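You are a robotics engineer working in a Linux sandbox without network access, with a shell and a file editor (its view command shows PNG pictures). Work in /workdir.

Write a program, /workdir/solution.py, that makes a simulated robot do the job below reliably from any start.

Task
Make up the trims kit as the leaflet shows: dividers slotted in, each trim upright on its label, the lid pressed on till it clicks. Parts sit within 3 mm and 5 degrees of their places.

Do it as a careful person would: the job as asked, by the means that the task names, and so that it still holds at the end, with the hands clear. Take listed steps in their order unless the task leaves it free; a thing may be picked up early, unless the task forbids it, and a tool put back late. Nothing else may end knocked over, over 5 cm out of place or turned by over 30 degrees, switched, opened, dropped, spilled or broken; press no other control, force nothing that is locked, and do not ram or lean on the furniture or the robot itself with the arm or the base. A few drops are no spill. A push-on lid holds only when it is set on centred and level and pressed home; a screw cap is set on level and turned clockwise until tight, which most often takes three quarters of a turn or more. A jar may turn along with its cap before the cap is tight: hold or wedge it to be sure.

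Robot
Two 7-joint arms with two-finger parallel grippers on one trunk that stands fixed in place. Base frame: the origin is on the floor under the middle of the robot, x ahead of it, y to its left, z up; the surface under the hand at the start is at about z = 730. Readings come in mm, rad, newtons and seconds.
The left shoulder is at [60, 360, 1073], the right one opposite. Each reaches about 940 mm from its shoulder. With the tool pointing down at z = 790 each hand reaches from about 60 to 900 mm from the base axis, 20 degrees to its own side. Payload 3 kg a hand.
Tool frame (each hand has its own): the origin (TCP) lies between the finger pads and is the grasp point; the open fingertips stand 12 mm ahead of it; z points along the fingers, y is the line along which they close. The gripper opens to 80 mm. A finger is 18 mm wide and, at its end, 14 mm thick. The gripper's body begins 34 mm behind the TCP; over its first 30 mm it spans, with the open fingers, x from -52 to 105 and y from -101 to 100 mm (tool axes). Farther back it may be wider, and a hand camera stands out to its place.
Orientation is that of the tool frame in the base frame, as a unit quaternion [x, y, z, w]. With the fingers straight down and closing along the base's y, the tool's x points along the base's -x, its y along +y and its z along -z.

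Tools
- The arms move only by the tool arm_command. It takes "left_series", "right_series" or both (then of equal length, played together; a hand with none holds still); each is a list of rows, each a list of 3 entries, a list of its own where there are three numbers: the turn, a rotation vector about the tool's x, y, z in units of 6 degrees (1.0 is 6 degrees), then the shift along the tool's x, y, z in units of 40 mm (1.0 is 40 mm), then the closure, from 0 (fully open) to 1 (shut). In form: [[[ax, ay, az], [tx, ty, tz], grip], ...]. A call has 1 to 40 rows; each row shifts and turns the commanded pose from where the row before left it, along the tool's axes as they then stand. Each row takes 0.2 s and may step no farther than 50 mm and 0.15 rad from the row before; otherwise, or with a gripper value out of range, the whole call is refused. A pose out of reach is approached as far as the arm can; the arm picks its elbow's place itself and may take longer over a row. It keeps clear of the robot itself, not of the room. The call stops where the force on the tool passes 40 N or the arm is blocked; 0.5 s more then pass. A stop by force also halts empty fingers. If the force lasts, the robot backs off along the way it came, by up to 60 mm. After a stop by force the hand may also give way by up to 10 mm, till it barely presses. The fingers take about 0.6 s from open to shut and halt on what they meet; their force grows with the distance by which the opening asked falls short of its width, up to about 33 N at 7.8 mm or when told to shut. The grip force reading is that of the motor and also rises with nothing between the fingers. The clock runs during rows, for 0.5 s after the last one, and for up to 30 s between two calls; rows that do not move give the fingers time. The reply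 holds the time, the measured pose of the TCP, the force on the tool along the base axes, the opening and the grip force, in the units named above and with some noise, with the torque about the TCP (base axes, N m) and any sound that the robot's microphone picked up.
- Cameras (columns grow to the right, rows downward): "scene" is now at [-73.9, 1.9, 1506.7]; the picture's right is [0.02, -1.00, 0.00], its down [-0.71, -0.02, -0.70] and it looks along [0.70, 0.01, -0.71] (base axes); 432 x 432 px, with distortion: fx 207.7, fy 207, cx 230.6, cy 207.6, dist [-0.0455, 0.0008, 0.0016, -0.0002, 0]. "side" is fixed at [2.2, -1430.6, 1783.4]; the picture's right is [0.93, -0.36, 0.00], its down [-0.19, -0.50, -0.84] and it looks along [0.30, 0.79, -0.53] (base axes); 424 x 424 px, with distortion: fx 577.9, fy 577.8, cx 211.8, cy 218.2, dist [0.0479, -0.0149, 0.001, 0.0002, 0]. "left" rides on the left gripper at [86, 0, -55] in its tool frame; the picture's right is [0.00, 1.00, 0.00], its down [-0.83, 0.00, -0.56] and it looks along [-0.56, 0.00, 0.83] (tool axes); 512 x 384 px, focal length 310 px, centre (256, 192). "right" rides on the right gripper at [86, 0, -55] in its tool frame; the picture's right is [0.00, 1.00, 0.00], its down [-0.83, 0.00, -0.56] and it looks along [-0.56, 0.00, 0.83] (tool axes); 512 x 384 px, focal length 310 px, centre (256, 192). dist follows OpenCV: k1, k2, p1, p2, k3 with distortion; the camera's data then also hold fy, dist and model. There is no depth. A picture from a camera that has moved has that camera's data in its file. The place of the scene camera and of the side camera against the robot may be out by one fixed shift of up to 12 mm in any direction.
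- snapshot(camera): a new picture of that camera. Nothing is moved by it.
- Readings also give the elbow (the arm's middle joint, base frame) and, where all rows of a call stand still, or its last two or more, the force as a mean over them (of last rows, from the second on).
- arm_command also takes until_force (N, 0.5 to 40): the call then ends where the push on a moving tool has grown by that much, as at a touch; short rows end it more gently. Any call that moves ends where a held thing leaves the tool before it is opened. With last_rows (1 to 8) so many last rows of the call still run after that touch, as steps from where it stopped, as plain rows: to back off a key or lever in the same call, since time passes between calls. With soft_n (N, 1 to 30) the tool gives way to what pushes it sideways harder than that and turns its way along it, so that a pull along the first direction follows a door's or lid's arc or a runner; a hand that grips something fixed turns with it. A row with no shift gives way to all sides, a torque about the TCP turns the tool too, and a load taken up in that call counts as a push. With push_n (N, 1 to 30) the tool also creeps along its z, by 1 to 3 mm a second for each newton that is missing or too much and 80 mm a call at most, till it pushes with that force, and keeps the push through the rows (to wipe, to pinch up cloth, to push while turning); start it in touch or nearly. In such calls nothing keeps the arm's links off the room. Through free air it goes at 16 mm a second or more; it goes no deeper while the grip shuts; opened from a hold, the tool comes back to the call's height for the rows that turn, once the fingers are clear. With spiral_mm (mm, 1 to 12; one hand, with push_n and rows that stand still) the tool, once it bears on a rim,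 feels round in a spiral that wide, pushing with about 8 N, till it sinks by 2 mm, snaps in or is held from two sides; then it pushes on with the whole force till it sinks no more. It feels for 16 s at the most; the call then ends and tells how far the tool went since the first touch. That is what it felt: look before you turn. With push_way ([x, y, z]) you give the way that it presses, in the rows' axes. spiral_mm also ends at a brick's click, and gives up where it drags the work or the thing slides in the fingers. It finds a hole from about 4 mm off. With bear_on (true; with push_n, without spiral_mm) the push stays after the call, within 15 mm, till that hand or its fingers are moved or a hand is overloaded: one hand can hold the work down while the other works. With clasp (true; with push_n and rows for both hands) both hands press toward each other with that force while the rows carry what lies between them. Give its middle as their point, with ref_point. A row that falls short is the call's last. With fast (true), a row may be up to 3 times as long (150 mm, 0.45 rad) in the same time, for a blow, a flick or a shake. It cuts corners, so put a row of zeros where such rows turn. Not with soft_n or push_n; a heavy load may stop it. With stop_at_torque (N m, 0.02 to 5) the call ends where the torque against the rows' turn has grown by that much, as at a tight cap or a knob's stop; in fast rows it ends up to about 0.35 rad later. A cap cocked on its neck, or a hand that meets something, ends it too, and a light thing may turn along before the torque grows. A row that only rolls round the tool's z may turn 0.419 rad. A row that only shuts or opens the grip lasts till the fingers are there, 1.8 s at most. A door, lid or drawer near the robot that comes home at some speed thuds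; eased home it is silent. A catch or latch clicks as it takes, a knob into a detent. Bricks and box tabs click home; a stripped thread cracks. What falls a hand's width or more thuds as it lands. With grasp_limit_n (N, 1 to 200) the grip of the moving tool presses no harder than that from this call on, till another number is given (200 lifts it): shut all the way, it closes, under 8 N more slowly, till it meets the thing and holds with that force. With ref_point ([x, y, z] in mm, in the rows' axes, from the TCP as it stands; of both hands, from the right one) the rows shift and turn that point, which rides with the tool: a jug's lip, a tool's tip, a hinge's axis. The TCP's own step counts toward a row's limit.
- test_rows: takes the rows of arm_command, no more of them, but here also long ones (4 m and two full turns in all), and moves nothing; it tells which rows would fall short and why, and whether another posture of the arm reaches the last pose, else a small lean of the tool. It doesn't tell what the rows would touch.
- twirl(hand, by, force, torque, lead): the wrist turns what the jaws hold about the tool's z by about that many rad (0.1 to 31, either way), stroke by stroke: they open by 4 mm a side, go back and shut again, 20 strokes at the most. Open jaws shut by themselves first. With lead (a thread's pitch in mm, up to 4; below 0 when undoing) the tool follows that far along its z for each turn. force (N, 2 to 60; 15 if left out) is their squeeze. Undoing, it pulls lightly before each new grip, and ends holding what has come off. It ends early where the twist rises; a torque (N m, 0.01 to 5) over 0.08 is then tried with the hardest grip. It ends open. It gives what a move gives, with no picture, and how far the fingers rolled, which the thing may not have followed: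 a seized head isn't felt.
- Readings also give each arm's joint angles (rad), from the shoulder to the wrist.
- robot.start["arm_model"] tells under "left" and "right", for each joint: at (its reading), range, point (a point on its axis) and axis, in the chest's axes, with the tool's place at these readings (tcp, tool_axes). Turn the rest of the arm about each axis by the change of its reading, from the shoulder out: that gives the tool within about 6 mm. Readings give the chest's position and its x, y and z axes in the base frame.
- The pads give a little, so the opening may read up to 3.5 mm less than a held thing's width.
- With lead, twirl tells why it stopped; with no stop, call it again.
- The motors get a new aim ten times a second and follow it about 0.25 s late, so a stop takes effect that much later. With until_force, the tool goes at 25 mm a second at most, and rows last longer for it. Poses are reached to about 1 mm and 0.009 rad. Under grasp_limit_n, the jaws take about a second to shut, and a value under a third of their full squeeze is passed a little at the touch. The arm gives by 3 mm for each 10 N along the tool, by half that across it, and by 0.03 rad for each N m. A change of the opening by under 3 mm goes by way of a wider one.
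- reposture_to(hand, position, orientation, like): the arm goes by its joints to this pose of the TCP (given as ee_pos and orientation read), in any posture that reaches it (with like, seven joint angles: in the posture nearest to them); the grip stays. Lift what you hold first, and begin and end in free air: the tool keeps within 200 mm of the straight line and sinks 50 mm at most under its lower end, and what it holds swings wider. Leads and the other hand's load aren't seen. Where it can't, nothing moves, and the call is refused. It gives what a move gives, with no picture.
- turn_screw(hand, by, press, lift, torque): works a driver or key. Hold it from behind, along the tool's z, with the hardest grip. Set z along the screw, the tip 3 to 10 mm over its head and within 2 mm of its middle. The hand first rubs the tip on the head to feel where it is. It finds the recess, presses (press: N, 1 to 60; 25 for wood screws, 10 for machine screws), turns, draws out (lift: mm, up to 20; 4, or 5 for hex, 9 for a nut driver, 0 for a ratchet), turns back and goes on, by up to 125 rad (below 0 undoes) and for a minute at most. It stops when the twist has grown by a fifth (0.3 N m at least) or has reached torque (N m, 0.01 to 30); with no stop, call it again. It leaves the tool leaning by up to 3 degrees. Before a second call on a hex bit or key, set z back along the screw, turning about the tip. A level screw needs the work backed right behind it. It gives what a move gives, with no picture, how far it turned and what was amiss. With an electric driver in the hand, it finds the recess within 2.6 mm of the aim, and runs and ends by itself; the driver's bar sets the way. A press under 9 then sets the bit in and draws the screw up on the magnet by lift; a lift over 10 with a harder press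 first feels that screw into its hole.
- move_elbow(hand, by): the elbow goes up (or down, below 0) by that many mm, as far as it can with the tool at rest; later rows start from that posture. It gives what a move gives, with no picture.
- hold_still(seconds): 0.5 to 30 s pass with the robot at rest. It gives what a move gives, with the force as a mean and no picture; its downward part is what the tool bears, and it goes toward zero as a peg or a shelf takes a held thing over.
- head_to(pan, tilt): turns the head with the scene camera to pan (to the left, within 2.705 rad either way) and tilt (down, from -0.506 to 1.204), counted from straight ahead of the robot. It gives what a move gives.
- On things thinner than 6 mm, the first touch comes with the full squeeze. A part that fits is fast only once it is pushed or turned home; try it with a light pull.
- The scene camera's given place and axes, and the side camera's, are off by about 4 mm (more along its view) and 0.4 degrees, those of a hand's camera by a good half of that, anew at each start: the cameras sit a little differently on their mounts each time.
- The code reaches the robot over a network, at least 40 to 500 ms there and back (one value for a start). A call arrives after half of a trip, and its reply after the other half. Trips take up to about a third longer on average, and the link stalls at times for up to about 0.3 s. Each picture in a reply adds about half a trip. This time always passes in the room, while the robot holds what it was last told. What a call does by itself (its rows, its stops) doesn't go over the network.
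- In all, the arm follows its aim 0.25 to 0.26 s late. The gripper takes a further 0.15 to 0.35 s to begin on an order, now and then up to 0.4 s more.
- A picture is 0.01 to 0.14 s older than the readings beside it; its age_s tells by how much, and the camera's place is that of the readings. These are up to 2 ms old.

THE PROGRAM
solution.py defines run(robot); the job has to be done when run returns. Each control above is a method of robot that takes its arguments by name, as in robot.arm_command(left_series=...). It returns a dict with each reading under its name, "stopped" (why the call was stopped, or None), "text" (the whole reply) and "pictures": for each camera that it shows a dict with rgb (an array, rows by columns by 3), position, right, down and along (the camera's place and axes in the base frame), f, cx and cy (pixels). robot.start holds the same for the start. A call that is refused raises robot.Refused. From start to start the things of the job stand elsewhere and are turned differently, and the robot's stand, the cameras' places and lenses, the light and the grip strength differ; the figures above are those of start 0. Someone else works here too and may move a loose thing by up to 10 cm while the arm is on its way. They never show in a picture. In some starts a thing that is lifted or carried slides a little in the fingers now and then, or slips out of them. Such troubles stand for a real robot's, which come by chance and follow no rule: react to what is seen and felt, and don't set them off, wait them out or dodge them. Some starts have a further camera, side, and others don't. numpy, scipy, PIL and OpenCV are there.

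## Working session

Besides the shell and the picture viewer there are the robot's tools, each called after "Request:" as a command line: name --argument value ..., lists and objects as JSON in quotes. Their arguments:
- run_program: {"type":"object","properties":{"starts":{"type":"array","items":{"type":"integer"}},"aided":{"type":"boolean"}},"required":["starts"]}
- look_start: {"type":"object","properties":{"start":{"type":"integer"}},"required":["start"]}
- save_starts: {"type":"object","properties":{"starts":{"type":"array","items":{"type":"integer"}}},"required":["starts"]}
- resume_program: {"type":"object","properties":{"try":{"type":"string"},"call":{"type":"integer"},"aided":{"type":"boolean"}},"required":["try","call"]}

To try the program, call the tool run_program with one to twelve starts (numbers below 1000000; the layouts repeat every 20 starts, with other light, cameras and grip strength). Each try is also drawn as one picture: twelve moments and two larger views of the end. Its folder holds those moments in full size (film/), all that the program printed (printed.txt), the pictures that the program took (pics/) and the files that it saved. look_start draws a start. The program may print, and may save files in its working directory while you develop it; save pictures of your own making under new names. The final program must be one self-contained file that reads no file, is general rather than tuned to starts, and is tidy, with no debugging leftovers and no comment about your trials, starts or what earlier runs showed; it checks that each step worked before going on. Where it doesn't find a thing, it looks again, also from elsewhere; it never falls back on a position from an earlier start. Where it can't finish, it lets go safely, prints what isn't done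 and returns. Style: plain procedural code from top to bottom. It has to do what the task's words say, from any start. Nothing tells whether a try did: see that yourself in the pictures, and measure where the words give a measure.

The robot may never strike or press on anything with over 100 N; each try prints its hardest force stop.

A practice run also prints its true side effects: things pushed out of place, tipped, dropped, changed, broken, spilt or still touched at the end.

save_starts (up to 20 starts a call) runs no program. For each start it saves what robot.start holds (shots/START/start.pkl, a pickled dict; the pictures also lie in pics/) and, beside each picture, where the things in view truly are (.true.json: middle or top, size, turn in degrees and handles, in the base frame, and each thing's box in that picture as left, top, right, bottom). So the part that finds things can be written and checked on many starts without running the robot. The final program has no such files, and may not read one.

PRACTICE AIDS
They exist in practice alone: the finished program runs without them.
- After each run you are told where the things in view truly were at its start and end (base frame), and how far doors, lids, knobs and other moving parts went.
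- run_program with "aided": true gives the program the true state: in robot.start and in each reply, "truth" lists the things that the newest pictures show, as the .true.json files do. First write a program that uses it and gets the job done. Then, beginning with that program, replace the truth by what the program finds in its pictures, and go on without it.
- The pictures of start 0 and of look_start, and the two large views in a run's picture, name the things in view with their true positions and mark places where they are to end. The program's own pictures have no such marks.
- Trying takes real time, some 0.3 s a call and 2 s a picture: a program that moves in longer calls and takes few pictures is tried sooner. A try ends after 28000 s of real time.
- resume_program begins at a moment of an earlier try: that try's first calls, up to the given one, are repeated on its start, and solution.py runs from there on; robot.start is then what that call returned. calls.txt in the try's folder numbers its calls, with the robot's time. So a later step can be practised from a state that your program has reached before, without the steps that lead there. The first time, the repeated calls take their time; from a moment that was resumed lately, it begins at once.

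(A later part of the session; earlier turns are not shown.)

```bash
cd /workdir; cat src/6_job.py
```

```text
# ---------------------------------------------------------------- the case

def case_in_reach(job, offset, spare):
    """Whether, with the case shifted so, some hand reaches every cell, and the hand by the rack every slot."""
    def reaches(hand, x, y, spare):
        p = in_case(job, x, y, DIVIDER_TOP) + offset
        return within_reach(hand, p, attitude(easy_yaw(hand, p)), spare)

    return (all(reaches(nearest_hand(job.lid), x, y, spare) for x in SLOTS for y in (-15, 15))
            and all(any(reaches(hand, x, y, spare) for hand in HANDS) for x in CELL_X for y in (-CELL_Y, CELL_Y)))


def rim_grasps(job, case):
    places = [(x, y, 0) for x in (-91, -30, 30, 91) for y in (-67.5, 67.5)] + [(x, y, 90) for x in (-123.5, 123.5) for y in (-33, 33)]
    return [option(in_case(job, x, y, RIM + TIP - 5.5), case.R @ turned(Z, yaw + half_turn) @ DOWN, 18.0, np.hypot(x, y) / 8)
            for x, y, yaw in places for half_turn in (0, 180)]


def slide_case(job, clear_of=None):
    """Slide the case by its rim, the shortest free way, to where all of it is in reach and it is well clear of that thing."""
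    case = job.case
    plan = hover_over(job, case, rim_grasps)
    skirt = case.p + block(-125, 125, -69, 69, -22, -10, 10) @ case.R.T
    others = standing_about(job, case)
    allowed = [min(8.0, distance_to(other, skirt).min() - 0.5) for other in others]
    offsets = sorted((np.array([x, y, 0.0]) for x in range(-200, 101, 10) for y in range(-200, 201, 10)), key=np.linalg.norm)
    for offset in offsets if plan else ():
        swept = skirt + np.linspace(0, 1, 15)[:, None, None] * offset
        if (case_in_reach(job, offset, 18) and within_reach(plan.hand, plan.p + offset, plan.R)
                and (not clear_of or distance_to(case, clear_of.p - offset) > distance_to(case, clear_of.p) + 35)
                and all(distance_to(other, swept).min() > least for other, least in zip(others, allowed))):
            break
    else:
        raise Mishap("there is no free way to slide the case")
    if glide(job, plan.hand, plan.p, plan.R, 5.0, until_force=4):
        set_gap(job, plan.hand, 0)
        if gap_of(job, plan.hand) > 1.5:
            shift(job, plan.hand, offset, 5.0, until_force=9)
            case.p = case.p + (tool(job, plan.hand)[0] - plan.p) * (1, 1, 0)
    set_gap(job, plan.hand, plan.gap)
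    shift(job, plan.hand, HOVER * Z)
    if not recognise(job, case, [look(job, plan.hand)]):
        find_again(job, plan.hand, case)
    if not case_in_reach(job, np.zeros(3), 4):
        raise Mishap("the case did not come along")


def pick_up(job, thing, grasps):
    """Take the thing, having first slid the case if that is partly out of reach or stands in the hand's way."""
    if job.busy and elbow_swing(job, job.busy) > 1.4:
        park(job, job.busy)
    if not case_in_reach(job, np.zeros(3), 4):
        slide_case(job)
    for second_look in (False, True):
        plan = hover_over(job, thing, grasps)
        if plan:
            return grasp(job, thing, plan)
        if second_look and distance_to(job.case, thing.p) < 130:
            slide_case(job, thing)
        thing.lost = True
    raise Mishap(f"no hand can get at the {thing.name}")


# ---------------------------------------------------------------- the dividers

def divider_grasps(job, divider):
    """From above; a short one a little off its middle, so that the fingers miss the long one that it crosses."""
    turns = [divider.R @ turned(Z, half_turn) @ DOWN for half_turn in (0, 180)]
    hands = [hand for hand in HANDS if within_reach(hand, job.case.p, attitude(easy_yaw(hand, job.case.p)))]
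    along = 13.5 if divider.slot[1] else 0
    return [option(divider.p + 15 * Z + along * R[:, 0], R, gap, 18 - gap, hands) for R in turns for gap in (17.0, 11.0)]


def enter_case(job, p, R):
    """Dip the divider's nearer end into the case, slide it up to its wall and level it; then both ends are in.

    An end that meets the rim tells which way the divider sits off in the fingers."""
    load, hand = job.load, job.load.hand
    half_length = load.thing.half[0]
    along = R @ load.R[:, 0]
    along *= np.sign(along @ (shoulder(hand) - p))
    level = p + (RIM - 8 - CASE_FLOOR) * Z
    pivot = np.r_[(level + R @ load.p + half_length * along)[:2], RIM]
    tip = rotation(np.cross(Z, along) * 11 / half_length)
    dipped, push = pivot + tip @ (level - pivot), 1.5 + half_length / 60
    glide(job, hand, dipped - 5 * along + 20 * Z, tip @ R)
    for place, turn, force, off in ((dipped - 5 * along, tip @ R, 3, 4), (dipped + push * along, tip @ R, 12, 4),
                                    (level + (push - 0.5) * along, R, 3, -4)):
        if not glide(job, hand, place, turn, 3.0, until_force=force):
            load.p = load.p + off * along @ R
            shift(job, hand, 30 * Z, 8.0)
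            raise Mishap(f"the {load.thing.name} met the rim")
    return p + (push - 1.1) * along


def slot_divider(job, divider):
    """Lower the divider into its slot by feel. One that sticks part way is pressed down, since it would lift the case."""
    x, yaw = divider.slot
    if not job.load:
        pick_up(job, divider, divider_grasps)
    hand = job.load.hand
    p, R = hover_over_case(job, lambda: poses_to_set(job, x, 0, CASE_FLOOR + 20, yaw))
    p = enter_case(job, p, R)
    glide(job, hand, p - 6 * Z, R, 5.0, until_force=9)
    if tool(job, hand)[0][2] > p[2] + 12:
        feel_for_seat(job)
    proud = tool(job, hand)[0][2] - p[2]
    let_go(job, 12)
    divider.p, divider.home = in_case(job, x, 0, CASE_FLOOR + 20), True
    job.case.shape = case_shape([one.slot for one in job.dividers if one.home])
    if abs(proud) > 1.5:
        press_divider(job, hand, divider)
    return True


def press_divider(job, hand, divider):
    """Press a divider down near both ends and feel whether its top is then at the right height."""
    x, yaw = divider.slot
    for _ in range(3):
        if not recognise(job, job.case, [look(job, hand)]):
            find_again(job, hand, job.case)
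        heights = [fingertips_onto(job, hand, in_case(job, x + along * (yaw == 0), along * (yaw != 0), DIVIDER_TOP), 16, (yaw + 90, yaw - 90))
                   for along in (0.65 * divider.half[0], -0.65 * divider.half[0])]
        shift(job, hand, 45 * Z)
        if np.abs(np.array(heights) - DIVIDER_TOP).max() < 1.5:
            return
    job.faults.append(f"the {divider.name} is not right down in its slot")


# ---------------------------------------------------------------- the trims

# The fingers fit a cell only at this angle to its sides, and only down to this height round the widest trims.
CELL_ANGLE = 39.5
LOWEST_TIP = CASE_FLOOR + 28.5


def cell_of(job, trim, z):
    return in_case(job, CELL_X[trim.cell[0]], CELL_Y * trim.cell[1], z)


def cell_turns(job):
    return [job.case.R @ turned(Z, yaw + half_turn) @ DOWN for yaw in (CELL_ANGLE, -CELL_ANGLE) for half_turn in (0, 180)]


def lowest_tip(trim):
    return LOWEST_TIP - (17 - trim.half[0]) * 0.7


def hands_for_cell(job, trim):
    return [hand for hand in HANDS if any(within_reach(hand, cell_of(job, trim, DIVIDER_TOP), R) for R in cell_turns(job))]


def endwise_grasps(trim):
    """Grasps by the two ends, for a trim that lies alongside something."""
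    heading = np.degrees(np.arctan2(trim.R[1, 2], trim.R[0, 2]))
    turns = [turned(Z, heading + quarter) @ DOWN @ turned(Y, slant) for quarter in (90, -90) for slant in range(-45, 46, 15)]
    return [option(trim.p - back * R[:, 2], R, 2 * trim.half[2] + spare, 300 + 0.4 * tilt_of(-R) + back - spare, endwise=True)
            for R in turns for back in (0, 4, 8, 12) for spare in (16, 9)]


def trim_grasps(job, trim):
    """Grasps by the top that can go straight into the cell, and deeper or slanted ones for a stop on the way."""
    radius, _, top = trim.half
    upright = tilt_of(trim.R) < 1
    placers = hands_for_cell(job, trim)
    lap = max(6.5, CASE_FLOOR + 2 * top - lowest_tip(trim))
    axis = trim.R[:, 2]
    level = turned(Z, 0 if upright else np.degrees(np.arctan2(axis[1], axis[0]))) @ turned(Y, tilt_of(trim.R))
    options = []
    for other_end in (False, True) if trim.two_ended and tilt_of(trim.R) > 60 else (False,):
        frame = level @ turned(X, 180 * other_end)
        for spin in turned(Z, np.arange(0, 360, 15.0)):
            for slant in (0, 10, -10, 20, -20, 30, -30, 38, -38, 45, -45, 60, -60, 75, -75, 90, -90, 105, -105, 120, -120):
                R = frame @ spin @ DOWN @ turned(Y, -slant)
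                if R[2, 2] > -0.6 or abs(R[2, 1]) > (0.4 if tilt_of(trim.R) < 60 else 0.1):
                    continue
                cost = 100 + 100 * (abs(slant) > 45) + 0.4 * tilt_of(-R) + 0.4 * abs(slant) + 40 * abs(R[2, 1])
                for gap, cramp in ((2 * radius + 18, 0), (2 * radius + 9, 14)):
                    options += [option(trim.p + (top - 11) * frame[:, 2] - back * R[:, 2], R, gap, cost + cramp + back ** 2 / 5,
                                       other_end=other_end) for back in range(0, 17 if upright and abs(slant) < 40 else 9, 4)]
                    if upright and slant == 0:
                        options.append(option(trim.p + (top - lap + TIP) * Z, R, gap, cramp, placers, direct=True))
    return options + (endwise_grasps(trim) if tilt_of(trim.R) > 75 else [])


def free_spots(job, trim):
    """Bare places on the table within easy reach of a hand that can fill the trim's cell."""
    spots = np.array([(x, y, TABLE + 10) for x in range(370, 700, 30) for y in range(-390, 421, 30)])
    room = np.min([distance_to(other, spots) for other in standing_about(job)], axis=0)
    easy = np.any([np.linalg.norm((spots - shoulder(hand))[:, :2], axis=1) < 680 for hand in hands_for_cell(job, trim)], axis=0)
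    cost = 0.1 * np.linalg.norm(spots - job.case.p, axis=1) + 0.03 * np.linalg.norm(spots - tool(job, job.load.hand)[0], axis=1) - room.clip(0, 90)
    ranked = [(spots[i], cost[i]) for i in np.argsort(cost) if easy[i] and room[i] > 35]
    return [(spot, cost) for spot, cost in ranked[:70] if min(wood_share(job.survey, spot, radius) for radius in (15, 45)) > 0.75]


def ways_to_set_down(job, trim, spots):
    """Tool poses that stand the held trim on a spot, or else lay it with its top toward the robot."""
    load = job.load
    slant = 90 if load.plan.endwise else np.degrees(np.arctan2(-load.R[0, 2], -load.R[2, 2]))
    options = []
    for tilt, extra in ((0, 0), (4, 8), (8, 16), (12, 28), (16, 45), (90, 150)):
        pitch = slant - np.sign(slant) * tilt
        for yaw in range(0, 360, 30) if abs(pitch) < 52 and (tilt <= abs(slant) or tilt == 90) else ():
            R = turned(Z, yaw) @ DOWN @ turned(Y, -pitch)
            axis = R @ load.R[:, 2]
            height = TABLE + abs(axis[2]) * trim.half[2] + np.hypot(*axis[:2]) * trim.half[0]
            facing = 40 * axis[0] if tilt == 90 else 25 * -R[0, 2]
            options += [option(np.r_[spot[:2], height] - R @ load.p, R, load.width + 20, cost + extra + facing, spot=spot)
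                        for spot, cost in spots]
    return options


def set_down(job, trim):
    """Put the held trim on a free spot, upright if the grasp allows, so that it can be taken up afresh."""
    hand = job.load.hand
    shift(job, hand, 40 * Z)
    feel_load(job, photograph(job, hand))
    spots = free_spots(job, trim)
    for _ in range(4):
        plan = best_plan(job, ways_to_set_down(job, trim, [one for one in spots if within_reach(
            hand, one[0], attitude(easy_yaw(hand, one[0])), 30)][:12]), [hand])
        if not plan:
            break
        travel(job, hand, plan.p + 60 * Z, plan.R)
        view = photograph(job, hand)
        feel_load(job, view)
        if wood_share([prepare(job, view)], plan.spot, 28) > 0.7:
            glide(job, hand, plan.p + 12 * Z, plan.R)
            glide(job, hand, plan.p - 5 * Z, plan.R, 2.5, until_force=2.5)
            return let_go(job, plan.gap)
        spots = [one for one in spots if np.linalg.norm(one[0] - plan.spot) > 70]
    put_back(job)
    raise Mishap(f"there is no room to set the {trim.name} down")


def lower_into_cell(job, trim):
    """Stand the held trim on its label; False, with the trim still held, if it sits too badly in the fingers."""
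    load, hand = job.load, job.load.hand
    p, R = hover_over_case(job, lambda: [(cell_of(job, trim, DIVIDER_TOP), R) for R in cell_turns(job)])
    foot = R @ (load.p - trim.half[2] * load.R[:, 2])
    height = max(CASE_FLOOR + 0.7 - foot[2], lowest_tip(trim) + TIP)
    if tilt_of(R @ load.R) > 7 or np.linalg.norm(foot[:2]) > 4 or height + foot[2] > CASE_FLOOR + 11:
        return False
    leeway = 1.0 + 0.7 * (17 - trim.half[0])
    p = np.r_[p[:2] - foot[:2] * min(1.0, leeway / np.linalg.norm(foot[:2])), height]
    steer(job, hand, np.r_[p[:2], max(height, RIM + TIP) + 4], R, until_force=3)
    steer(job, hand, p, R, until_force=3)
    if tool(job, hand)[0][2] + foot[2] > CASE_FLOOR + 12:
        shift(job, hand, 45 * Z, 8.0)
        raise Mishap(f"the {trim.name} met something on the way into its cell")
    let_go(job, max(gap_of(job, hand) + 3.3, 2 * trim.half[0] + 1.2 + leeway))
    trim.home = True
    return True


def off_label(job, trim, views):
    """How far the trim stands from the middle of its label, or None if it isn't seen upright in its cell."""
    middle = cell_of(job, trim, CASE_FLOOR + trim.half[2])
    fit = max((polish(views, trim.in_cell, (middle, np.eye(3)), (loose, loose, 0, 0, 0, 0)) for loose in (1.5, 6)),
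              key=lambda one: one.merit)
    return fit.p - middle if fit.edges > 0.3 and fit.tones > 0.15 else None


def centre_on_label(job, trim):
    """Check the trim from above and, while it is off the middle of its label, slide it with a fingertip."""
    off = np.zeros(3)
    for wrist in (0, 0, 90, -90, 45, -45):
        placers = hands_for_cell(job, trim) or [nearest_hand(job.case)]
        hand = job.busy if job.busy in placers else placers[0]
        if off is not None and np.linalg.norm(tool(job, hand)[0] - cell_of(job, trim, RIM + 45)) < 30:
            views = [look(job, hand)]
        else:
            views = look_at(job, hand, cell_of(job, trim, DIVIDER_TOP), 170, wrist)
        if not recognise(job, job.case, views):
            find_again(job, hand, job.case)
            views = []
        off = off_label(job, trim, views)
        if off is not None and np.linalg.norm(off) < 1.7:
            return True
        if off is not None:
            fingertips_onto(job, hand, cell_of(job, trim, CASE_FLOOR + 2 * trim.half[2]) + off, 2)
            p, R = tool(job, hand)
            play(job, {hand: [(p, R)] * 3 + line(hand, (p, R), (p - off, R), 0.6) + [(p - off, R)] * 2}, push_n=2.5)
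            shift(job, hand, (RIM + 45 - p[2]) * Z, 8.0)
    return False


def place_trim(job, trim):
    """One move with the trim: into its cell if it can go straight there, else to a better place."""
    if not trim.home:
        if not job.load:
            pick_up(job, trim, trim_grasps)
        if not (job.load.plan.direct and lower_into_cell(job, trim)):
            set_down(job, trim)
            return False
    centre_on_label(job, trim)
    return True


def check_trims(job, case):
    """Look over the filled case, and closely at any trim that seems to be off its label."""
    hand = nearest_hand(case)
    views = look_at(job, hand, case.p, 230, slant=10)
    if not recognise(job, case, views):
        find_again(job, hand, case)
        return False
    offs = [off_label(job, trim, views) for trim in job.trims]
    for trim, off in zip(job.trims, offs):
        if (off is None or np.linalg.norm(off) > 2) and not centre_on_label(job, trim):
            job.faults.append(f"the {trim.name} does not stand squarely on its label")
    return True


# ---------------------------------------------------------------- the lid

def lid_grasps(job, lid):
    """Across the handle, leaning no more than the reach calls for."""
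    options = []
    for half_turn in (0, 180):
        for pitch in range(-28, 29, 4):
            for roll in range(-18, 19, 3):
                R = lid.R @ turned(Z, half_turn) @ DOWN @ turned(Y, pitch) @ turned(X, roll)
                rise = 11.5 + 9 * abs(np.sin(np.radians(pitch))) + 28 * abs(np.sin(np.radians(roll)))
                options.append(option(lid.p + rise * lid.R[:, 2], R, 32.0, 2 * abs(pitch) + 5 * abs(roll)))
    return options


def press_lid_on(job, lid):
    """Set the lid on the rim, feel for its seat if it stays high, and press it till it clicks."""
    if not job.load:
        pick_up(job, lid, lid_grasps)
    hand = job.load.hand
    p, R = hover_over_case(job, lambda: poses_to_set(job, 0, 0, RIM - 6 + lid.half[2], 0))
    job.clicked = False
    if steer(job, hand, p + 13 * Z, R, until_force=6):
        glide(job, hand, p - 8 * Z, R, 2.0, until_force=6)
    if not job.clicked and tool(job, hand)[0][2] > p[2] + 2.2:
        feel_for_seat(job)
    for force in (28, 34):
        if not job.clicked:
            shift(job, hand, -16 * Z, 2.0, until_force=force)
    if not job.clicked:
        raise Mishap("the lid does not click on")
    let_go(job, 40)
    lid.home = True
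    return True


# ---------------------------------------------------------------- the whole job

def new_job(robot):
    job = SimpleNamespace(robot=robot, reply=robot.start, grip=dict.fromkeys(HANDS, 0.0), load=None, busy=None, wood={},
                          mount={hand: np.zeros(6) for hand in HANDS}, survey=[], faults=[], clicked=False)
    job.case = new_thing("case", (125, 69, 26), case_shape([]), [(0, 26)], supports=(TABLE,), seeds=2000)
    job.leaflet, job.lid = leaflet_thing(), lid_thing()
    job.dividers = [divider_thing("long divider", 121, SLOTS, (0, 0))] + [divider_thing("short divider", 65, (), (x, 90)) for x in SLOTS]
    job.trims = [trim_thing(name, make, colour, (column, row)) for name, make, colour, column, row in KIT]
    small = sorted(job.trims + [trim_thing(*spare, None) for spare in SPARES], key=lambda trim: -np.hypot(*TONES[trim.colour][2:]))
    job.boards = [board_thing(), board_thing()]
    job.things = [job.case, job.leaflet, job.lid, *job.dividers, *job.boards, *small]
    return job


def persist(job, step, thing):
    """Repeat a step until it says that it is done; False after too many mishaps, with the hand empty."""
    mishaps = 0
    for _ in range(16):
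        try:
            if step(job, thing):
                return True
        except (Mishap, job.robot.Refused) as mishap:
            print(f"{mishap}; trying again")
            mishaps += 1
            if mishaps == 6:
                break
    if job.load:
        put_back(job)
    return False


def run(robot):
    job = new_job(robot)
    try:
        take_stock(job)
        if all(persist(job, slot_divider, divider) for divider in job.dividers):
            left_over = [trim for trim in job.trims if not persist(job, place_trim, trim)]
            if all([persist(job, place_trim, trim) for trim in left_over]):
                persist(job, check_trims, job.case)
                persist(job, press_lid_on, job.lid)
    except (Mishap, robot.Refused) as mishap:
        print(f"Stopping: {mishap}")
    try:
        if job.load:
            put_back(job)
        if job.busy:
            park(job, job.busy)
    except (Mishap, robot.Refused) as mishap:
        print(f"The hand could not be taken clear: {mishap}")
    job.faults += [f"the {thing.name} is not in place" for thing in job.dividers + job.trims + [job.lid] if not thing.home]
    print("Not done: " + "; ".join(job.faults) if job.faults else "The kit is made up and the lid has clicked on.")
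```

```bash
cd /workdir; cat src/2_vision.py src/3_models.py
```

```text
# ---------------------------------------------------------------- matching models to pictures

# Tones in log units: brightness against the picture, how far that may stray, red over green, blue over yellow.
TONES = {
    "wood": (0.0, 0.8, 0.14, -0.31), "board": (0.1, 0.8, 0.17, -0.43), "cream": (0.5, 0.5, 0.05, -0.2),
    "white": (0.5, 0.55, 0.015, -0.05), "grey": (0.1, 0.7, 0.005, -0.01), "case": (-0.1, 0.8, -0.05, 0.1),
    "black": (-0.75, 0.5, 0.005, -0.01), "green": (-0.2, 0.7, -0.75, -0.15), "blue": (-0.2, 0.7, -0.17, 0.78),
    "red": (-0.2, 0.7, 1.1, -0.42), "pink": (0.2, 0.7, 0.58, -0.05), "purple": (-0.1, 0.7, 0.33, 0.46),
    "orange": (0.0, 0.7, 0.64, -0.86), "yellow": (0.1, 0.8, 0.18, -1.14),
}
# An upright face is darker than a level one and takes colour from the table.
SIDE_SHADE = np.float32([-0.58, 0.045, -0.1])


def edge(start, end, faces=(Z, Z), pitch=6.0):
    """Marks along a straight edge: place, direction and the normals of the two faces that meet there."""
    start, end = np.array(start, float), np.array(end, float)
    length = np.linalg.norm(end - start)
    count = max(2, round(length / pitch))
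    return [(start + (i + 0.5) / count * (end - start), (end - start) / length, *faces) for i in range(count)]


def outline(x0, x1, y0, y1, z, top=Z, pitch=6.0):
    """The four edges of a level rectangle, seen from the side of `top` or from outside."""
    return (edge((x0, y0, z), (x1, y0, z), (top, -Y), pitch) + edge((x0, y1, z), (x1, y1, z), (top, Y), pitch)
            + edge((x0, y0, z), (x0, y1, z), (top, -X), pitch) + edge((x1, y0, z), (x1, y1, z), (top, X), pitch))


def spokes(count, start=0.0, end=360.0):
    angles = np.radians(start + (np.arange(count) + 0.5) / count * (end - start))
    return np.c_[np.cos(angles), np.sin(angles), 0 * angles]


def ring(radius, z, top, count=24, side=True):
    return [(radius * d + z * Z, np.cross(Z, d), top, d if side else top) for d in spokes(count)]


def model(edges, spots, turned=False, most=(200, 48)):
    """Edge marks, and spots of (place, normal, tone); a turned part always shows the camera its +x side.

    It comes with a sketch of itself that has fewer marks, for quick rough matching, and that with a rougher one."""
    place, way, face_a, face_b = (np.array(column, np.float32) for column in zip(*edges))
    tones = np.array([TONES[spot[2]] for spot in spots], np.float32)
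    spot_place, spot_face = (np.array([spot[i] for spot in spots], np.float32) for i in (0, 1))
    points, faces = np.r_[place, spot_place, place + way], (np.r_[face_a, spot_face], np.r_[face_b, spot_face])
    keenness = np.r_[np.full(len(place), 20), np.full(len(spots), 2.5)].astype(np.float32)[:, None]
    planes = [keenness * np.c_[face, -(face * points[:len(face)]).sum(axis=1)] for face in faces]
    sketch = most and model(thinned(edges, most[0]), thinned(spots, most[0] // 3), turned, most[1:])
    return SimpleNamespace(count=len(place), points=points, tones=tones, turned=turned, faces=faces, planes=planes, sketch=sketch)


def thinned(marks, count):
    return [marks[i] for i in np.argsort(np.arange(len(marks)) * 0.618034 % 1)[:count]]


def tones_of(rgb):
    r, g, b = cv2.split(np.log(cv2.GaussianBlur(rgb.astype(np.float32), (0, 0), 0.8) + 6))
    return np.dstack([(r + g + b) / 3, r - g, b - (r + g) / 2])


def edge_field(rgb):
    """At each pixel, how clearly an edge runs there, as a vector at twice the angle of the edge's normal."""
    smooth = cv2.GaussianBlur(rgb.astype(np.float32), (0, 0), 0.7)
    smooth /= cv2.GaussianBlur(smooth.mean(axis=2), (0, 0), 7)[..., None] + 25
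    gx, gy = (cv2.Scharr(smooth, cv2.CV_32F, *order) / 32 for order in ((1, 0), (0, 1)))
    mix = np.array([[0.58, 0.58, 0.58], [1.4, -1.4, 0.0], [-0.8, -0.8, 1.6]], np.float32)
    gx, gy = cv2.transform(gx, mix), cv2.transform(gy, mix)
    energy = cv2.GaussianBlur((gx * gx + gy * gy).sum(axis=2), (0, 0), 2.2) + 0.022 ** 2
    return np.dstack([(gx * gx - gy * gy).sum(axis=2), (2 * gx * gy).sum(axis=2)]) / (2 * energy[..., None])


def pixels(view, points):
    local = (points - view.eye) @ view.axes.T
    return view.centre + view.focal * local[..., :2] / np.maximum(local[..., 2:], 1.0)


def develop(view, wood):
    """Add the picture's tones, with the wood's as the yardstick, and its edges."""
    tones = tones_of(view.rgb)
    tones -= np.float32([np.percentile(tones[..., 0], 60), *(wood - TONES["wood"][2:])])
    view.tones, view.field = np.dstack([tones, np.ones_like(tones[..., 0])]), edge_field(view.rgb)
    return view


def hide(view, blockers):
    """A copy of the view, ready for matching, in which convex things, given by their corners, count as unseen."""
    clear = view.tones[..., 3].copy()
    for corners in blockers:
        cv2.fillConvexPoly(clear, cv2.convexHull(pixels(view, corners).clip(-9999, 9999).astype(np.int32)), 0)
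    field = view.field * clear[..., None]
    layers = [np.dstack([cv2.GaussianBlur(field, (0, 0), blur) * np.hypot(1, blur), clear]) for blur in (0.4, 1.3, 2.8, 5.5)]
    maps = dict(tones=np.dstack([view.tones[..., :3], clear]), edges=[(4096 * layer).astype(np.int16) for layer in layers])
    return SimpleNamespace(**{**vars(view), **maps})


def likeness(seen, tones):
    """From 0 to 1; a tone may vary more in how full it is than in its hue."""
    light, stray, a, b = np.moveaxis(np.asarray(tones, np.float32), -1, 0)
    full = np.hypot(a, b)
    paler = ((seen[..., 1] * a + seen[..., 2] * b) / full - full) / (0.09 + 0.25 * full)
    hue = (seen[..., 2] * a - seen[..., 1] * b) / (full * (0.06 + 0.12 * full))
    dimness = 1 + 1.5 * np.maximum(0, -light - 0.3)
    return 1 / (1 + 0.5 * (((seen[..., 0] - light) / stray) ** 2 + (paler ** 2 + hue ** 2) / dimness ** 2)) ** 2


def match(views, shape, places, turns, blur):
    """For each of many poses: how well the model's edges and its tones agree with the views, and how much is seen."""
    sums = np.zeros((4, len(places)))
    n, marks = shape.count, len(shape.faces[0])
    for view in views:
        frames = turns
        eye = np.einsum("kij,ki->kj", frames, view.eye - places)
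        if shape.turned:
            frames = frames @ rotation(np.outer(np.arctan2(eye[:, 1], eye[:, 0]), Z))
            eye = np.c_[np.hypot(eye[:, 0], eye[:, 1]), 0 * eye[:, 2], eye[:, 2]]
        eye = (np.c_[eye, np.ones(len(eye))] / np.linalg.norm(eye, axis=1)[:, None]).astype(np.float32)
        facing = np.maximum(*(eye @ plane.T for plane in shape.planes)).clip(0, 1)
        local = ((view.axes @ frames).astype(np.float32).reshape(-1, 3) @ shape.points.T).reshape(len(places), 3, -1)
        local += ((places - view.eye) @ view.axes.T).astype(np.float32)[..., None]
        scale = np.float32(view.focal) / np.maximum(local[:, 2], 1)
        u, v = (local[:, i] * scale + np.float32(view.centre[i]) for i in (0, 1))
        du, dv = u[:, marks:] - u[:, :n], v[:, marks:] - v[:, :n]
        seen = cv2.remap(view.edges[blur], u[:, :n].copy(), v[:, :n].copy(), cv2.INTER_LINEAR)
        along = (seen[..., 0] * (dv * dv - du * du) - seen[..., 1] * (2 * du * dv)) / (du * du + dv * dv + 1e-9)
        sums[0] += (along * facing[:, :n]).sum(axis=1) / 4096
        sums[1] += (seen[..., 2] * facing[:, :n]).sum(axis=1) / 4096
        seen = cv2.remap(view.tones, u[:, n:marks].copy(), v[:, n:marks].copy(), cv2.INTER_LINEAR)
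        weight = seen[..., 3] * facing[:, n:]
        upright = 1 - (frames[:, 2] @ shape.faces[0][n:].T).clip(0, 1).astype(np.float32)
        sums[2] += (likeness(seen[..., :3] - upright[..., None] * SIDE_SHADE, shape.tones) * weight).sum(axis=1)
        sums[3] += weight.sum(axis=1)
    return sums[0] / (sums[1] + 0.06 * n), sums[2] / (sums[3] + 0.1 * (marks - n)), sums[1] / n


def merit(edges, tones):
    return edges + 0.6 * tones


def polish(views, shape, pose, spread, frame=np.eye(3), blurs=(2, 2, 2, 1, 1, 1, 1, 0, 0, 0, 0, 0, 0, 0), crowd=160):
    """The best pose near `pose`, by an evolving random search; `spread` is in mm and degrees along and about `frame`."""
    free = np.flatnonzero(spread)
    basis = np.diag(np.r_[spread[:3], np.radians(spread[3:])])[free] @ np.kron(np.eye(2), frame.T)
    mean, shape_of_search = np.zeros(len(free)), np.eye(len(free))
    rank = np.log(crowd // 8 + 0.5) - np.log(np.arange(1, crowd // 8 + 1))
    rank /= rank.sum()
    in_sight = match(views, shape, pose[0][None], pose[1][None], 0)[2][0]
    for blur in blurs:
        steps = CHANCE.multivariate_normal(0 * mean, shape_of_search, crowd)
        moves = (mean + steps) @ basis
        edges, tones, share = match(views, shape.sketch if blur else shape, pose[0] + moves[:, :3], rotation(moves[:, 3:]) @ pose[1], blur)
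        worth = merit(edges, tones) * np.minimum(1, share / (0.9 * in_sight + 1e-6)) - 0.002 * ((mean + steps) ** 2).sum(axis=1)
        best = steps[np.argsort(-worth)[:len(rank)]]
        mean = mean + rank @ best
        shape_of_search = 0.25 * shape_of_search + 0.75 * (best.T * rank) @ best
    move = mean @ basis
    p, R = pose[0] + move[:3], rotation(move[3:]) @ pose[1]
    edges, tones, share = (float(value[0]) for value in match(views, shape, p[None], R[None], blurs[-1]))
    return SimpleNamespace(p=p, R=R, edges=edges, tones=tones, share=share, merit=merit(edges, tones), quality=edges * tones)


# ---------------------------------------------------------------- the things of the job

BOARD = TABLE + 8
CASE_FLOOR, DIVIDER_TOP, RIM = TABLE + 6, TABLE + 46, TABLE + 52
CELL_X, CELL_Y = (-91.7, -30.5, 30.5, 91.7), 33.8
SLOTS = (-61.0, 0.0, 61.0)
# In the leaflet's order: the trim, its make, its colour, and the column and row of its label.
KIT = [("needle tube", "tube", "green", 3, 1), ("blue spool", "spool", "blue", 2, 1),
       ("red spool", "spool", "red", 1, 1), ("white spool", "spool", "white", 0, 1),
       ("press stud tin", "tin", "grey", 3, -1), ("orange button pot", "pot", "orange", 2, -1),
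       ("size label roll", "roll", "yellow", 1, -1), ("elastic roll", "roll", "black", 0, -1)]
SPARES = [("pink spool", "spool", "pink"), ("purple button pot", "pot", "purple")]
# Radius, height, height of the cap, radii of the foot, the body and the top face, and circles drawn on that face.
MAKES = {"spool": (14, 38, 2.1, 14, 13.3, 14.1, (3.2,)), "tube": (12, 39, 9.4, 10.3, 11.2, 11.8, ()),
         "pot": (17, 36, 6.2, 14.7, 16.2, 17, (11,)), "roll": (17, 30, 0, 17, 17, 17, (5.8, 8)),
         "tin": (17, 28, 8.9, 16.1, 16.7, 15.9, ())}


def new_thing(name, half, shape, rests, **more):
    """`rests` lists how it can lie: the tilt about its y axis in degrees and the height of its middle."""
    facts = dict(p=None, R=None, supports=(TABLE, BOARD), yaw_range=180.0, seeds=6000, two_ended=False,
                 lost=False, home=False)
    return SimpleNamespace(name=name, half=np.array(half, float), shape=shape, rests=rests, **{**facts, **more})


def trim_thing(name, make, colour, cell):
    radius, height, cap, foot, body, face, circles = MAKES[make]
    top = height / 2
    two_ended = make in ("spool", "roll")
    side_tone = {"tube": "white", "pot": "grey", "tin": None}.get(make, colour)
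    edges, spots = [], []
    for d in spokes(2, -160, 160):
        edges += edge(body * d - (top - 2) * Z, body * d + (top - cap - 1) * Z, (X, X), 3)
    for end in (1, -1):
        full = end > 0 or two_ended
        edges += ring(face if full else foot, end * top, end * Z, 28)
        edges += [mark for circle in circles if full for mark in ring(circle, end * top, end * Z, 10, False)]
        tone = "white" if make == "spool" else colour if full else "grey"
        spots += [((max(circles, default=0) + face) / 2 * d + end * top * Z, end * Z, tone)
                  for d in spokes(10 if full and make != "spool" else 2)]
        if make == "spool":
            marks = 4 if colour == "white" else 16
            edges += [(radius * d + end * (top - cap) * Z, np.cross(Z, d), end * Z, end * Z) for d in spokes(marks, -65, 65)]
            edges += [(12.8 * d + end * (top - cap) * Z, np.cross(Z, d), -end * Z, -end * Z) for d in spokes(marks, -60, 60)]
    if make == "tin":
        edges += ring(radius, top - 1, Z, 28)
    if make in ("tube", "pot"):
        edges += [(radius * d + (top - cap) * Z, np.cross(Z, d), d, d) for d in spokes(10, -80, 80)]
        spots += [(radius * d + (top - cap / 2) * Z, d, colour) for d in spokes(6, -60, 60)]
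    if side_tone:
        spots += [(body * d + z * Z, d, side_tone) for d in spokes(3, -50, 50)
                  for z in np.linspace(7 - top, top - cap - 7, 4 if two_ended else 2)]
    rests = [(0, top), (90, radius)]
    in_cell = model([mark for mark in edges if mark[0][2] > top - 12], [spot for spot in spots if spot[0][2] > top - 12], True)
    hull = np.concatenate([(radius + 2) * spokes(12) + end * (top + 2) * Z for end in (1, -1)])
    return new_thing(name, (radius, radius, top), model(edges, spots, True), rests, seeds=2500, two_ended=two_ended,
                     colour=colour, cell=cell, in_cell=in_cell, width=2 * radius, opaque=[hull])


def case_shape(slots):
    """The case as it looks with dividers in these slots."""
    edges = outline(-125, 125, -69, 69, 26) + outline(-122.1, 122.1, -66.1, 66.1, 26)
    edges += outline(-125, 125, -69, 69, -26, -Z, 12)
    spots = [(mark[0], Z, "case") for mark in outline(-123.5, 123.5, -67.5, 67.5, 26, pitch=25)]
    for _, _, colour, column, row in KIT:
        x, y = (column - 1.5) * 61.05, row * 33.85
        edges += outline(x - 24.9, x + 24.9, y - 25.65, y + 25.65, -19.6, pitch=16 if slots else 8)
        spots += [((x + a, y + b, -19.6), Z, colour) for a in (-15, 15) for b in (-17, 0)]
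    for x, yaw in slots:
        along, across = (118 * X, Y) if yaw == 0 else (62 * Y, X)
        ends = [np.array([x, 0, 20]) + side * along for side in (1, -1)]
        edges += [mark for side in (1.6, -1.6) for mark in edge(ends[0] + side * across, ends[1] + side * across, pitch=9)]
        spots += [(mark[0], Z, "cream") for mark in edge(*ends, pitch=20)]
    return model(edges, spots)


def divider_thing(name, half_length, notches, slot):
    edges = [mark for y in (1.45, -1.45) for mark in edge((4 - half_length, y, 20), (half_length - 4, y, 20))]
    for side in (1, -1):
        edges += edge((4 - half_length, side * 1.5, -19.6), (half_length - 4, side * 1.5, -19.6), (side * Y, side * Y), 12)
        for x, z, face, pitch in ((half_length - 3.2, 20, Z, 0.3), (half_length, 17, side * X, 0.5), (half_length, -17, side * X, 0.5)):
            edges += edge((side * x, -1.1, z), (side * x, 1.1, z), (face, face), pitch)
        edges += [mark for y in (1, -1) for mark in
                  edge((side * half_length, y * 1.5, -14), (side * half_length, y * 1.5, 16), (y * Y, y * Y), 4)]
        edges += [mark for x in notches for mark in edge((x + side * 4.1, -1.1, 20), (x + side * 4.1, 1.1, 20), pitch=0.4)]
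    spots = [(mark[0], Z, "cream") for mark in edge((3 - half_length, 0, 20), (half_length - 3, 0, 20), pitch=8)]
    return new_thing(name, (half_length, 1.5, 20), model(edges, spots), [(0, 20)], supports=(BOARD,), seeds=12000,
                     slot=slot, width=3, opaque=[block(-half_length - 2, min(half_length, 60), -3, 3, -21, 21)])


def lid_thing():
    edges = outline(-127.5, 127.5, -71.5, 71.5, -7.2, pitch=8) + outline(-127.5, 127.5, -71.5, 71.5, -14, -Z, 8)
    edges += [(p, way, -out, -out) for p, way, _, out in outline(-125.5, 125.5, -69.5, 69.5, -14, pitch=8)]
    edges += outline(-29.4, 29.4, -7.55, 7.55, 13, pitch=2.5) + outline(-30, 30, -8, 8, -1, -Z, 3)
    edges += [mark for x in (1, -1) for y in (1, -1) for mark in edge((x * 29.5, y * 7.6, 0), (x * 29.5, y * 7.6, 12), (x * X, y * Y), 4)]
    spots = [((x, y, 14), Z, "case") for x in np.linspace(-26, 26, 7) for y in (-4, 4)]
    return new_thing("lid", (127.5, 71.5, 14), model(edges, spots), [(0, 14)], supports=(TABLE, BOARD, RIM), width=16,
                     opaque=[block(-32, 32, -9, 9, -3, 15)])


def board_thing():
    spots = [((x, y, 4), Z, "board") for x in (-130, -45, 45, 130) for y in (-120, -40, 40, 120)]
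    shape = model(outline(-145, 145, -135, 135, 4, pitch=8), spots)
    return new_thing("board", (145, 135, 4), shape, [(0, 4)], supports=(TABLE,), yaw_range=6.0, seeds=10000)


def leaflet_thing():
    corners = [(-40, -210, 150), (-40, -210, -150), (-40, 210, -150), (-40, 210, 150)]
    edges = [mark for a, b in zip(corners, corners[1:]) for mark in edge(a, b, (-X, -X), 8)]
    spots = [((-40, y, z), -X, "white") for y in np.linspace(-200, 200, 12) for z in (-142, -120, -60, 0)]
    return new_thing("leaflet", (40, 210, 150), model(edges, spots), [(28, 114)], supports=(TABLE,), yaw_range=6.0)


def distance_to(thing, points):
    """How far the points lie outside the thing, in mm; below zero inside it."""
    local = np.abs((points - thing.p) @ thing.R)
    if thing.shape.turned:
        beyond = np.stack([np.hypot(local[..., 0], local[..., 1]), local[..., 2]], axis=-1) - thing.half[1:]
    else:
        beyond = local - thing.half
    return np.linalg.norm(beyond.clip(0), axis=-1) + beyond.max(axis=-1).clip(None, 0)


def hull_of(trim):
    return trim.p + trim.opaque[0] @ trim.R.T


def showing(views, thing, p):
    """The views whose frame the thing at p reaches into."""
    return [view for view in views if (np.abs(pixels(view, p) - view.centre)
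            < view.centre + view.focal * thing.half.max() / np.linalg.norm(p - view.eye)).all()]


def tilt_of(R):
    return np.degrees(np.arccos(np.clip(R[2, 2], -1, 1)))


def nearest_eye(views, p):
    return min((view.eye for view in views), key=lambda eye: np.linalg.norm(p - eye))


def rest_on(views, thing, fit, tilt, height):
    """The fit again, with the thing held to that tilt and its middle to that height."""
    heading = fit.R[:, 2] if tilt else fit.R[:, 0]
    R = rotation(Z * np.arctan2(heading[1], heading[0])) @ rotation(Y * np.radians(tilt))
    ray = fit.p - nearest_eye(views, fit.p)
    turn = 0 if thing.shape.turned and tilt != 90 else 40 / thing.half.max()
    return polish(views, thing.shape, (fit.p + ray * (height - fit.p[2]) / ray[2], R), (1, 1, 0, 0, 0, turn),
                  blurs=(1, 1, 1, 0, 0, 0, 0, 0), crowd=80)


def propped(views, lid, fit, count=4000):
    """For each of some heights, the likeliest pose of the lid with its handle on the same sight line and a side or end propped up."""
    supports = CHANCE.choice(lid.supports, count)
    slopes = CHANCE.choice([(34, 0), (0, 22), (4, 0)], count) * CHANCE.uniform(-1, 1, (count, 1)) * (supports < RIM)[:, None]
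    angles = np.c_[slopes, np.full(count, np.degrees(np.arctan2(fit.R[1, 0], fit.R[0, 0])))]
    turns = Rotation.from_euler("xyz", CHANCE.normal(angles, (1, 1, 2)), degrees=True).as_matrix()
    eye = nearest_eye(views, fit.p)
    ray = fit.p + 10 * fit.R[:, 2] - eye
    heights = supports + np.abs(turns[:, 2]) @ lid.half + 10 * turns[:, 2, 2]
    places = eye + np.outer((heights - eye[2]) / ray[2], ray) - 10 * turns[..., 2] + CHANCE.normal(0, 2.5, (count, 3))
    worth = merit(*match(views, lid.shape.sketch, places, turns, 3)[:2])
    bands = np.digitize(places[:, 2], TABLE + np.array([28, 40, 58]))
    return [(places[i], turns[i]) for i in (np.argmax(worth + 9 * (bands == band)) for band in range(4))]


def refit(views, thing, pose, loose=3.0):
    """Fits of the thing near the given pose; those in which it has only slid, or rests flat, count for more."""
    turn = min(8.0, 35 * loose / thing.half.max())
    slid = [] if thing.shape.turned else [polish(views, thing.shape, pose, (loose, loose, 0, 0, 0, turn), crowd=120)]
    if len(thing.supports) == 1:
        return slid
    tip = turn if thing.shape.turned else 1.5
    spread, blurs = (loose, loose, loose, tip, tip, 0 if thing.shape.turned else turn), (2,) * 4 + (1,) * 5 + (0,) * 9
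    fits = [polish(views, thing.shape, pose, spread, pose[1], blurs)]
    if not thing.shape.turned:
        fits += [polish(views, thing.shape, seed, spread, seed[1], blurs) for seed in propped(views, thing, fits[0])]
    for fit in fits:
        if fit.R[2, 2] < (0 if thing.two_ended else -0.7):
            fit.R = fit.R @ rotation(np.pi * X)
        askew = min(abs(tilt_of(fit.R) - tilt) for tilt, _ in thing.rests)
        fit.quality *= 0.75 if thing.shape.turned and askew < 11 else 0.88
    best = max(fits, key=lambda fit: fit.merit)
    return slid + fits + [rest_on(views, thing, best, tilt, support + height) for tilt, height in thing.rests for support in thing.supports
                          if abs(tilt_of(best.R) - tilt) < 35 and abs(support + height - best.p[2]) < 14]


def guesses(view, thing, others):
    """Poses that put some spot of the thing onto a pixel of its tone."""
    shape, tones = thing.shape, view.tones[1::2, 1::2].reshape(-1, 4)
    rows, columns = np.mgrid[1:view.tones.shape[0]:2, 1:view.tones.shape[1]:2].reshape(2, -1)
    spots = CHANCE.integers(len(shape.tones), size=len(tones))
    lit = tones[:, :3] - shape.turned * CHANCE.random((len(tones), 1), np.float32) * SIDE_SHADE
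    fitting = likeness(lit, shape.tones[spots]) * tones[:, 3] > np.maximum(0.35, likeness(tones, TONES["wood"]))
    rays = np.c_[(np.c_[columns, rows][fitting] - view.centre) / view.focal, np.ones(fitting.sum())] @ view.axes
    ground = view.eye + rays * (TABLE + 22 - view.eye[2]) / np.minimum(rays[:, 2:], -1e-3)
    wanted = (ground[:, 0] > 250) & (np.hypot(ground[:, 0], ground[:, 1]) < 1150)
    for other in others:
        wanted[wanted] = distance_to(other, ground[wanted]) > (14 if other.half[2] > 22 else 2)
    if wanted.sum() < 4:
        return np.zeros((0, 3)), np.zeros((0, 3, 3))
    pick = CHANCE.choice(np.flatnonzero(wanted), min(thing.seeds, thing.seeds * wanted.sum() // 150))
    rests = thing.rests + ([thing.rests[0], (22, thing.rests[0][1])] if shape.turned else [])
    tilts, heights = np.array(rests, float)[CHANCE.integers(len(rests), size=len(pick))].T
    yaws = CHANCE.uniform(-thing.yaw_range, thing.yaw_range, len(pick))
    turns = Rotation.from_euler("yz", np.c_[tilts, yaws], degrees=True).as_matrix()
    arms = turns @ shape.points[shape.count + spots[fitting][pick], :, None]
    levels = CHANCE.choice(thing.supports, len(pick)) + heights + arms[:, 2, 0]
    return view.eye + rays[pick] * ((levels - view.eye[2]) / rays[pick, 2])[:, None] - arms[..., 0], turns


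def apart(thing, pose, other_pose):
    """Whether two poses of a thing are too far from each other to be the same find."""
    return (np.abs((other_pose[0] - pose[0]) @ pose[1]) > 0.7 * thing.half + 6).any()


def wood_share(views, p, radius):
    """How much of a circle round p looks like bare wood, in the view that shows most of it so."""
    circle = np.r_[p[:2], TABLE + 4] + radius * spokes(24)
    shares = [0.0]
    for view in views:
        u, v = pixels(view, circle).astype(np.float32).T[:, None]
        seen = cv2.remap(view.tones, u.copy(), v.copy(), cv2.INTER_LINEAR)[0]
        shares.append(((likeness(seen, TONES["wood"]) > 0.3) * seen[:, 3]).sum() / max(seen[:, 3].sum(), 12))
    return max(shares)


def plausible(views, thing, p, others):
    """Whether the thing can be at p: at a height where it may rest, and not within another thing."""
    heights = [height for _, height in thing.rests]
    return (TABLE + min(heights) - 5 < p[2] < max(thing.supports) + max(heights) + 14
            and all(distance_to(other, p) > 6 for other in others)
            and (not thing.shape.turned or wood_share(views, p, 45) > 0.25))


def search(views, thing, others, leads=10):
    """Where the thing may be in these views, away from the other things."""
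    if thing.shape.turned:
        views = [hide(view, [hull_of(other) for other in others if other.shape.turned and (other.p - view.eye) @ view.axes[2] > 30])
                 for view in views]
    found = []
    for view in views:
        places, turns = guesses(view, thing, others)
        for shape, keep in ((thing.shape.sketch.sketch, 300), (thing.shape, 100)) if len(places) else ():
            edges, tones, share = match([view], shape, places, turns, 2 + (thing.half[1] > 60))
            worth = (edges + 0.1) * tones * np.minimum(1, share / 0.25)
            best = np.argsort(-worth)[:keep]
            worth, places, turns = worth[best], places[best], turns[best]
        found += zip(worth, places, turns) if len(places) else []
    starts = []
    for _, p, R in sorted(found, key=lambda lead: -lead[0]):
        if (len(starts) < leads and sum(not apart(thing, start, (p, R)) for start in starts) < 4
                and plausible(views, thing, p, others)):
            starts.append((p, R))
    turn = min(15.0, 200 / thing.half.max())
    spread = (4, 4, 3, turn, turn, 0) if thing.shape.turned else (6, 6, 0, 0, 0, turn)
    rough = [polish(showing(views, thing, p), thing.shape, (p, R), spread, R if thing.shape.turned else np.eye(3),
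                    blurs=(3, 3, 2, 2, 2, 1, 1, 1), crowd=64) for p, R in starts]
    chosen = []
    for lead in sorted(rough, key=lambda one: -one.quality):
        if len(chosen) < max(2, leads // 5) and all(apart(thing, pose, (lead.p, lead.R)) for pose in chosen):
            chosen.append((lead.p, lead.R))
    fits = [fit for pose in chosen for fit in refit(showing(views, thing, pose[0]) or views, thing, pose, 2.0)]
    return [fit for fit in fits if plausible(views, thing, fit.p, others)]
```

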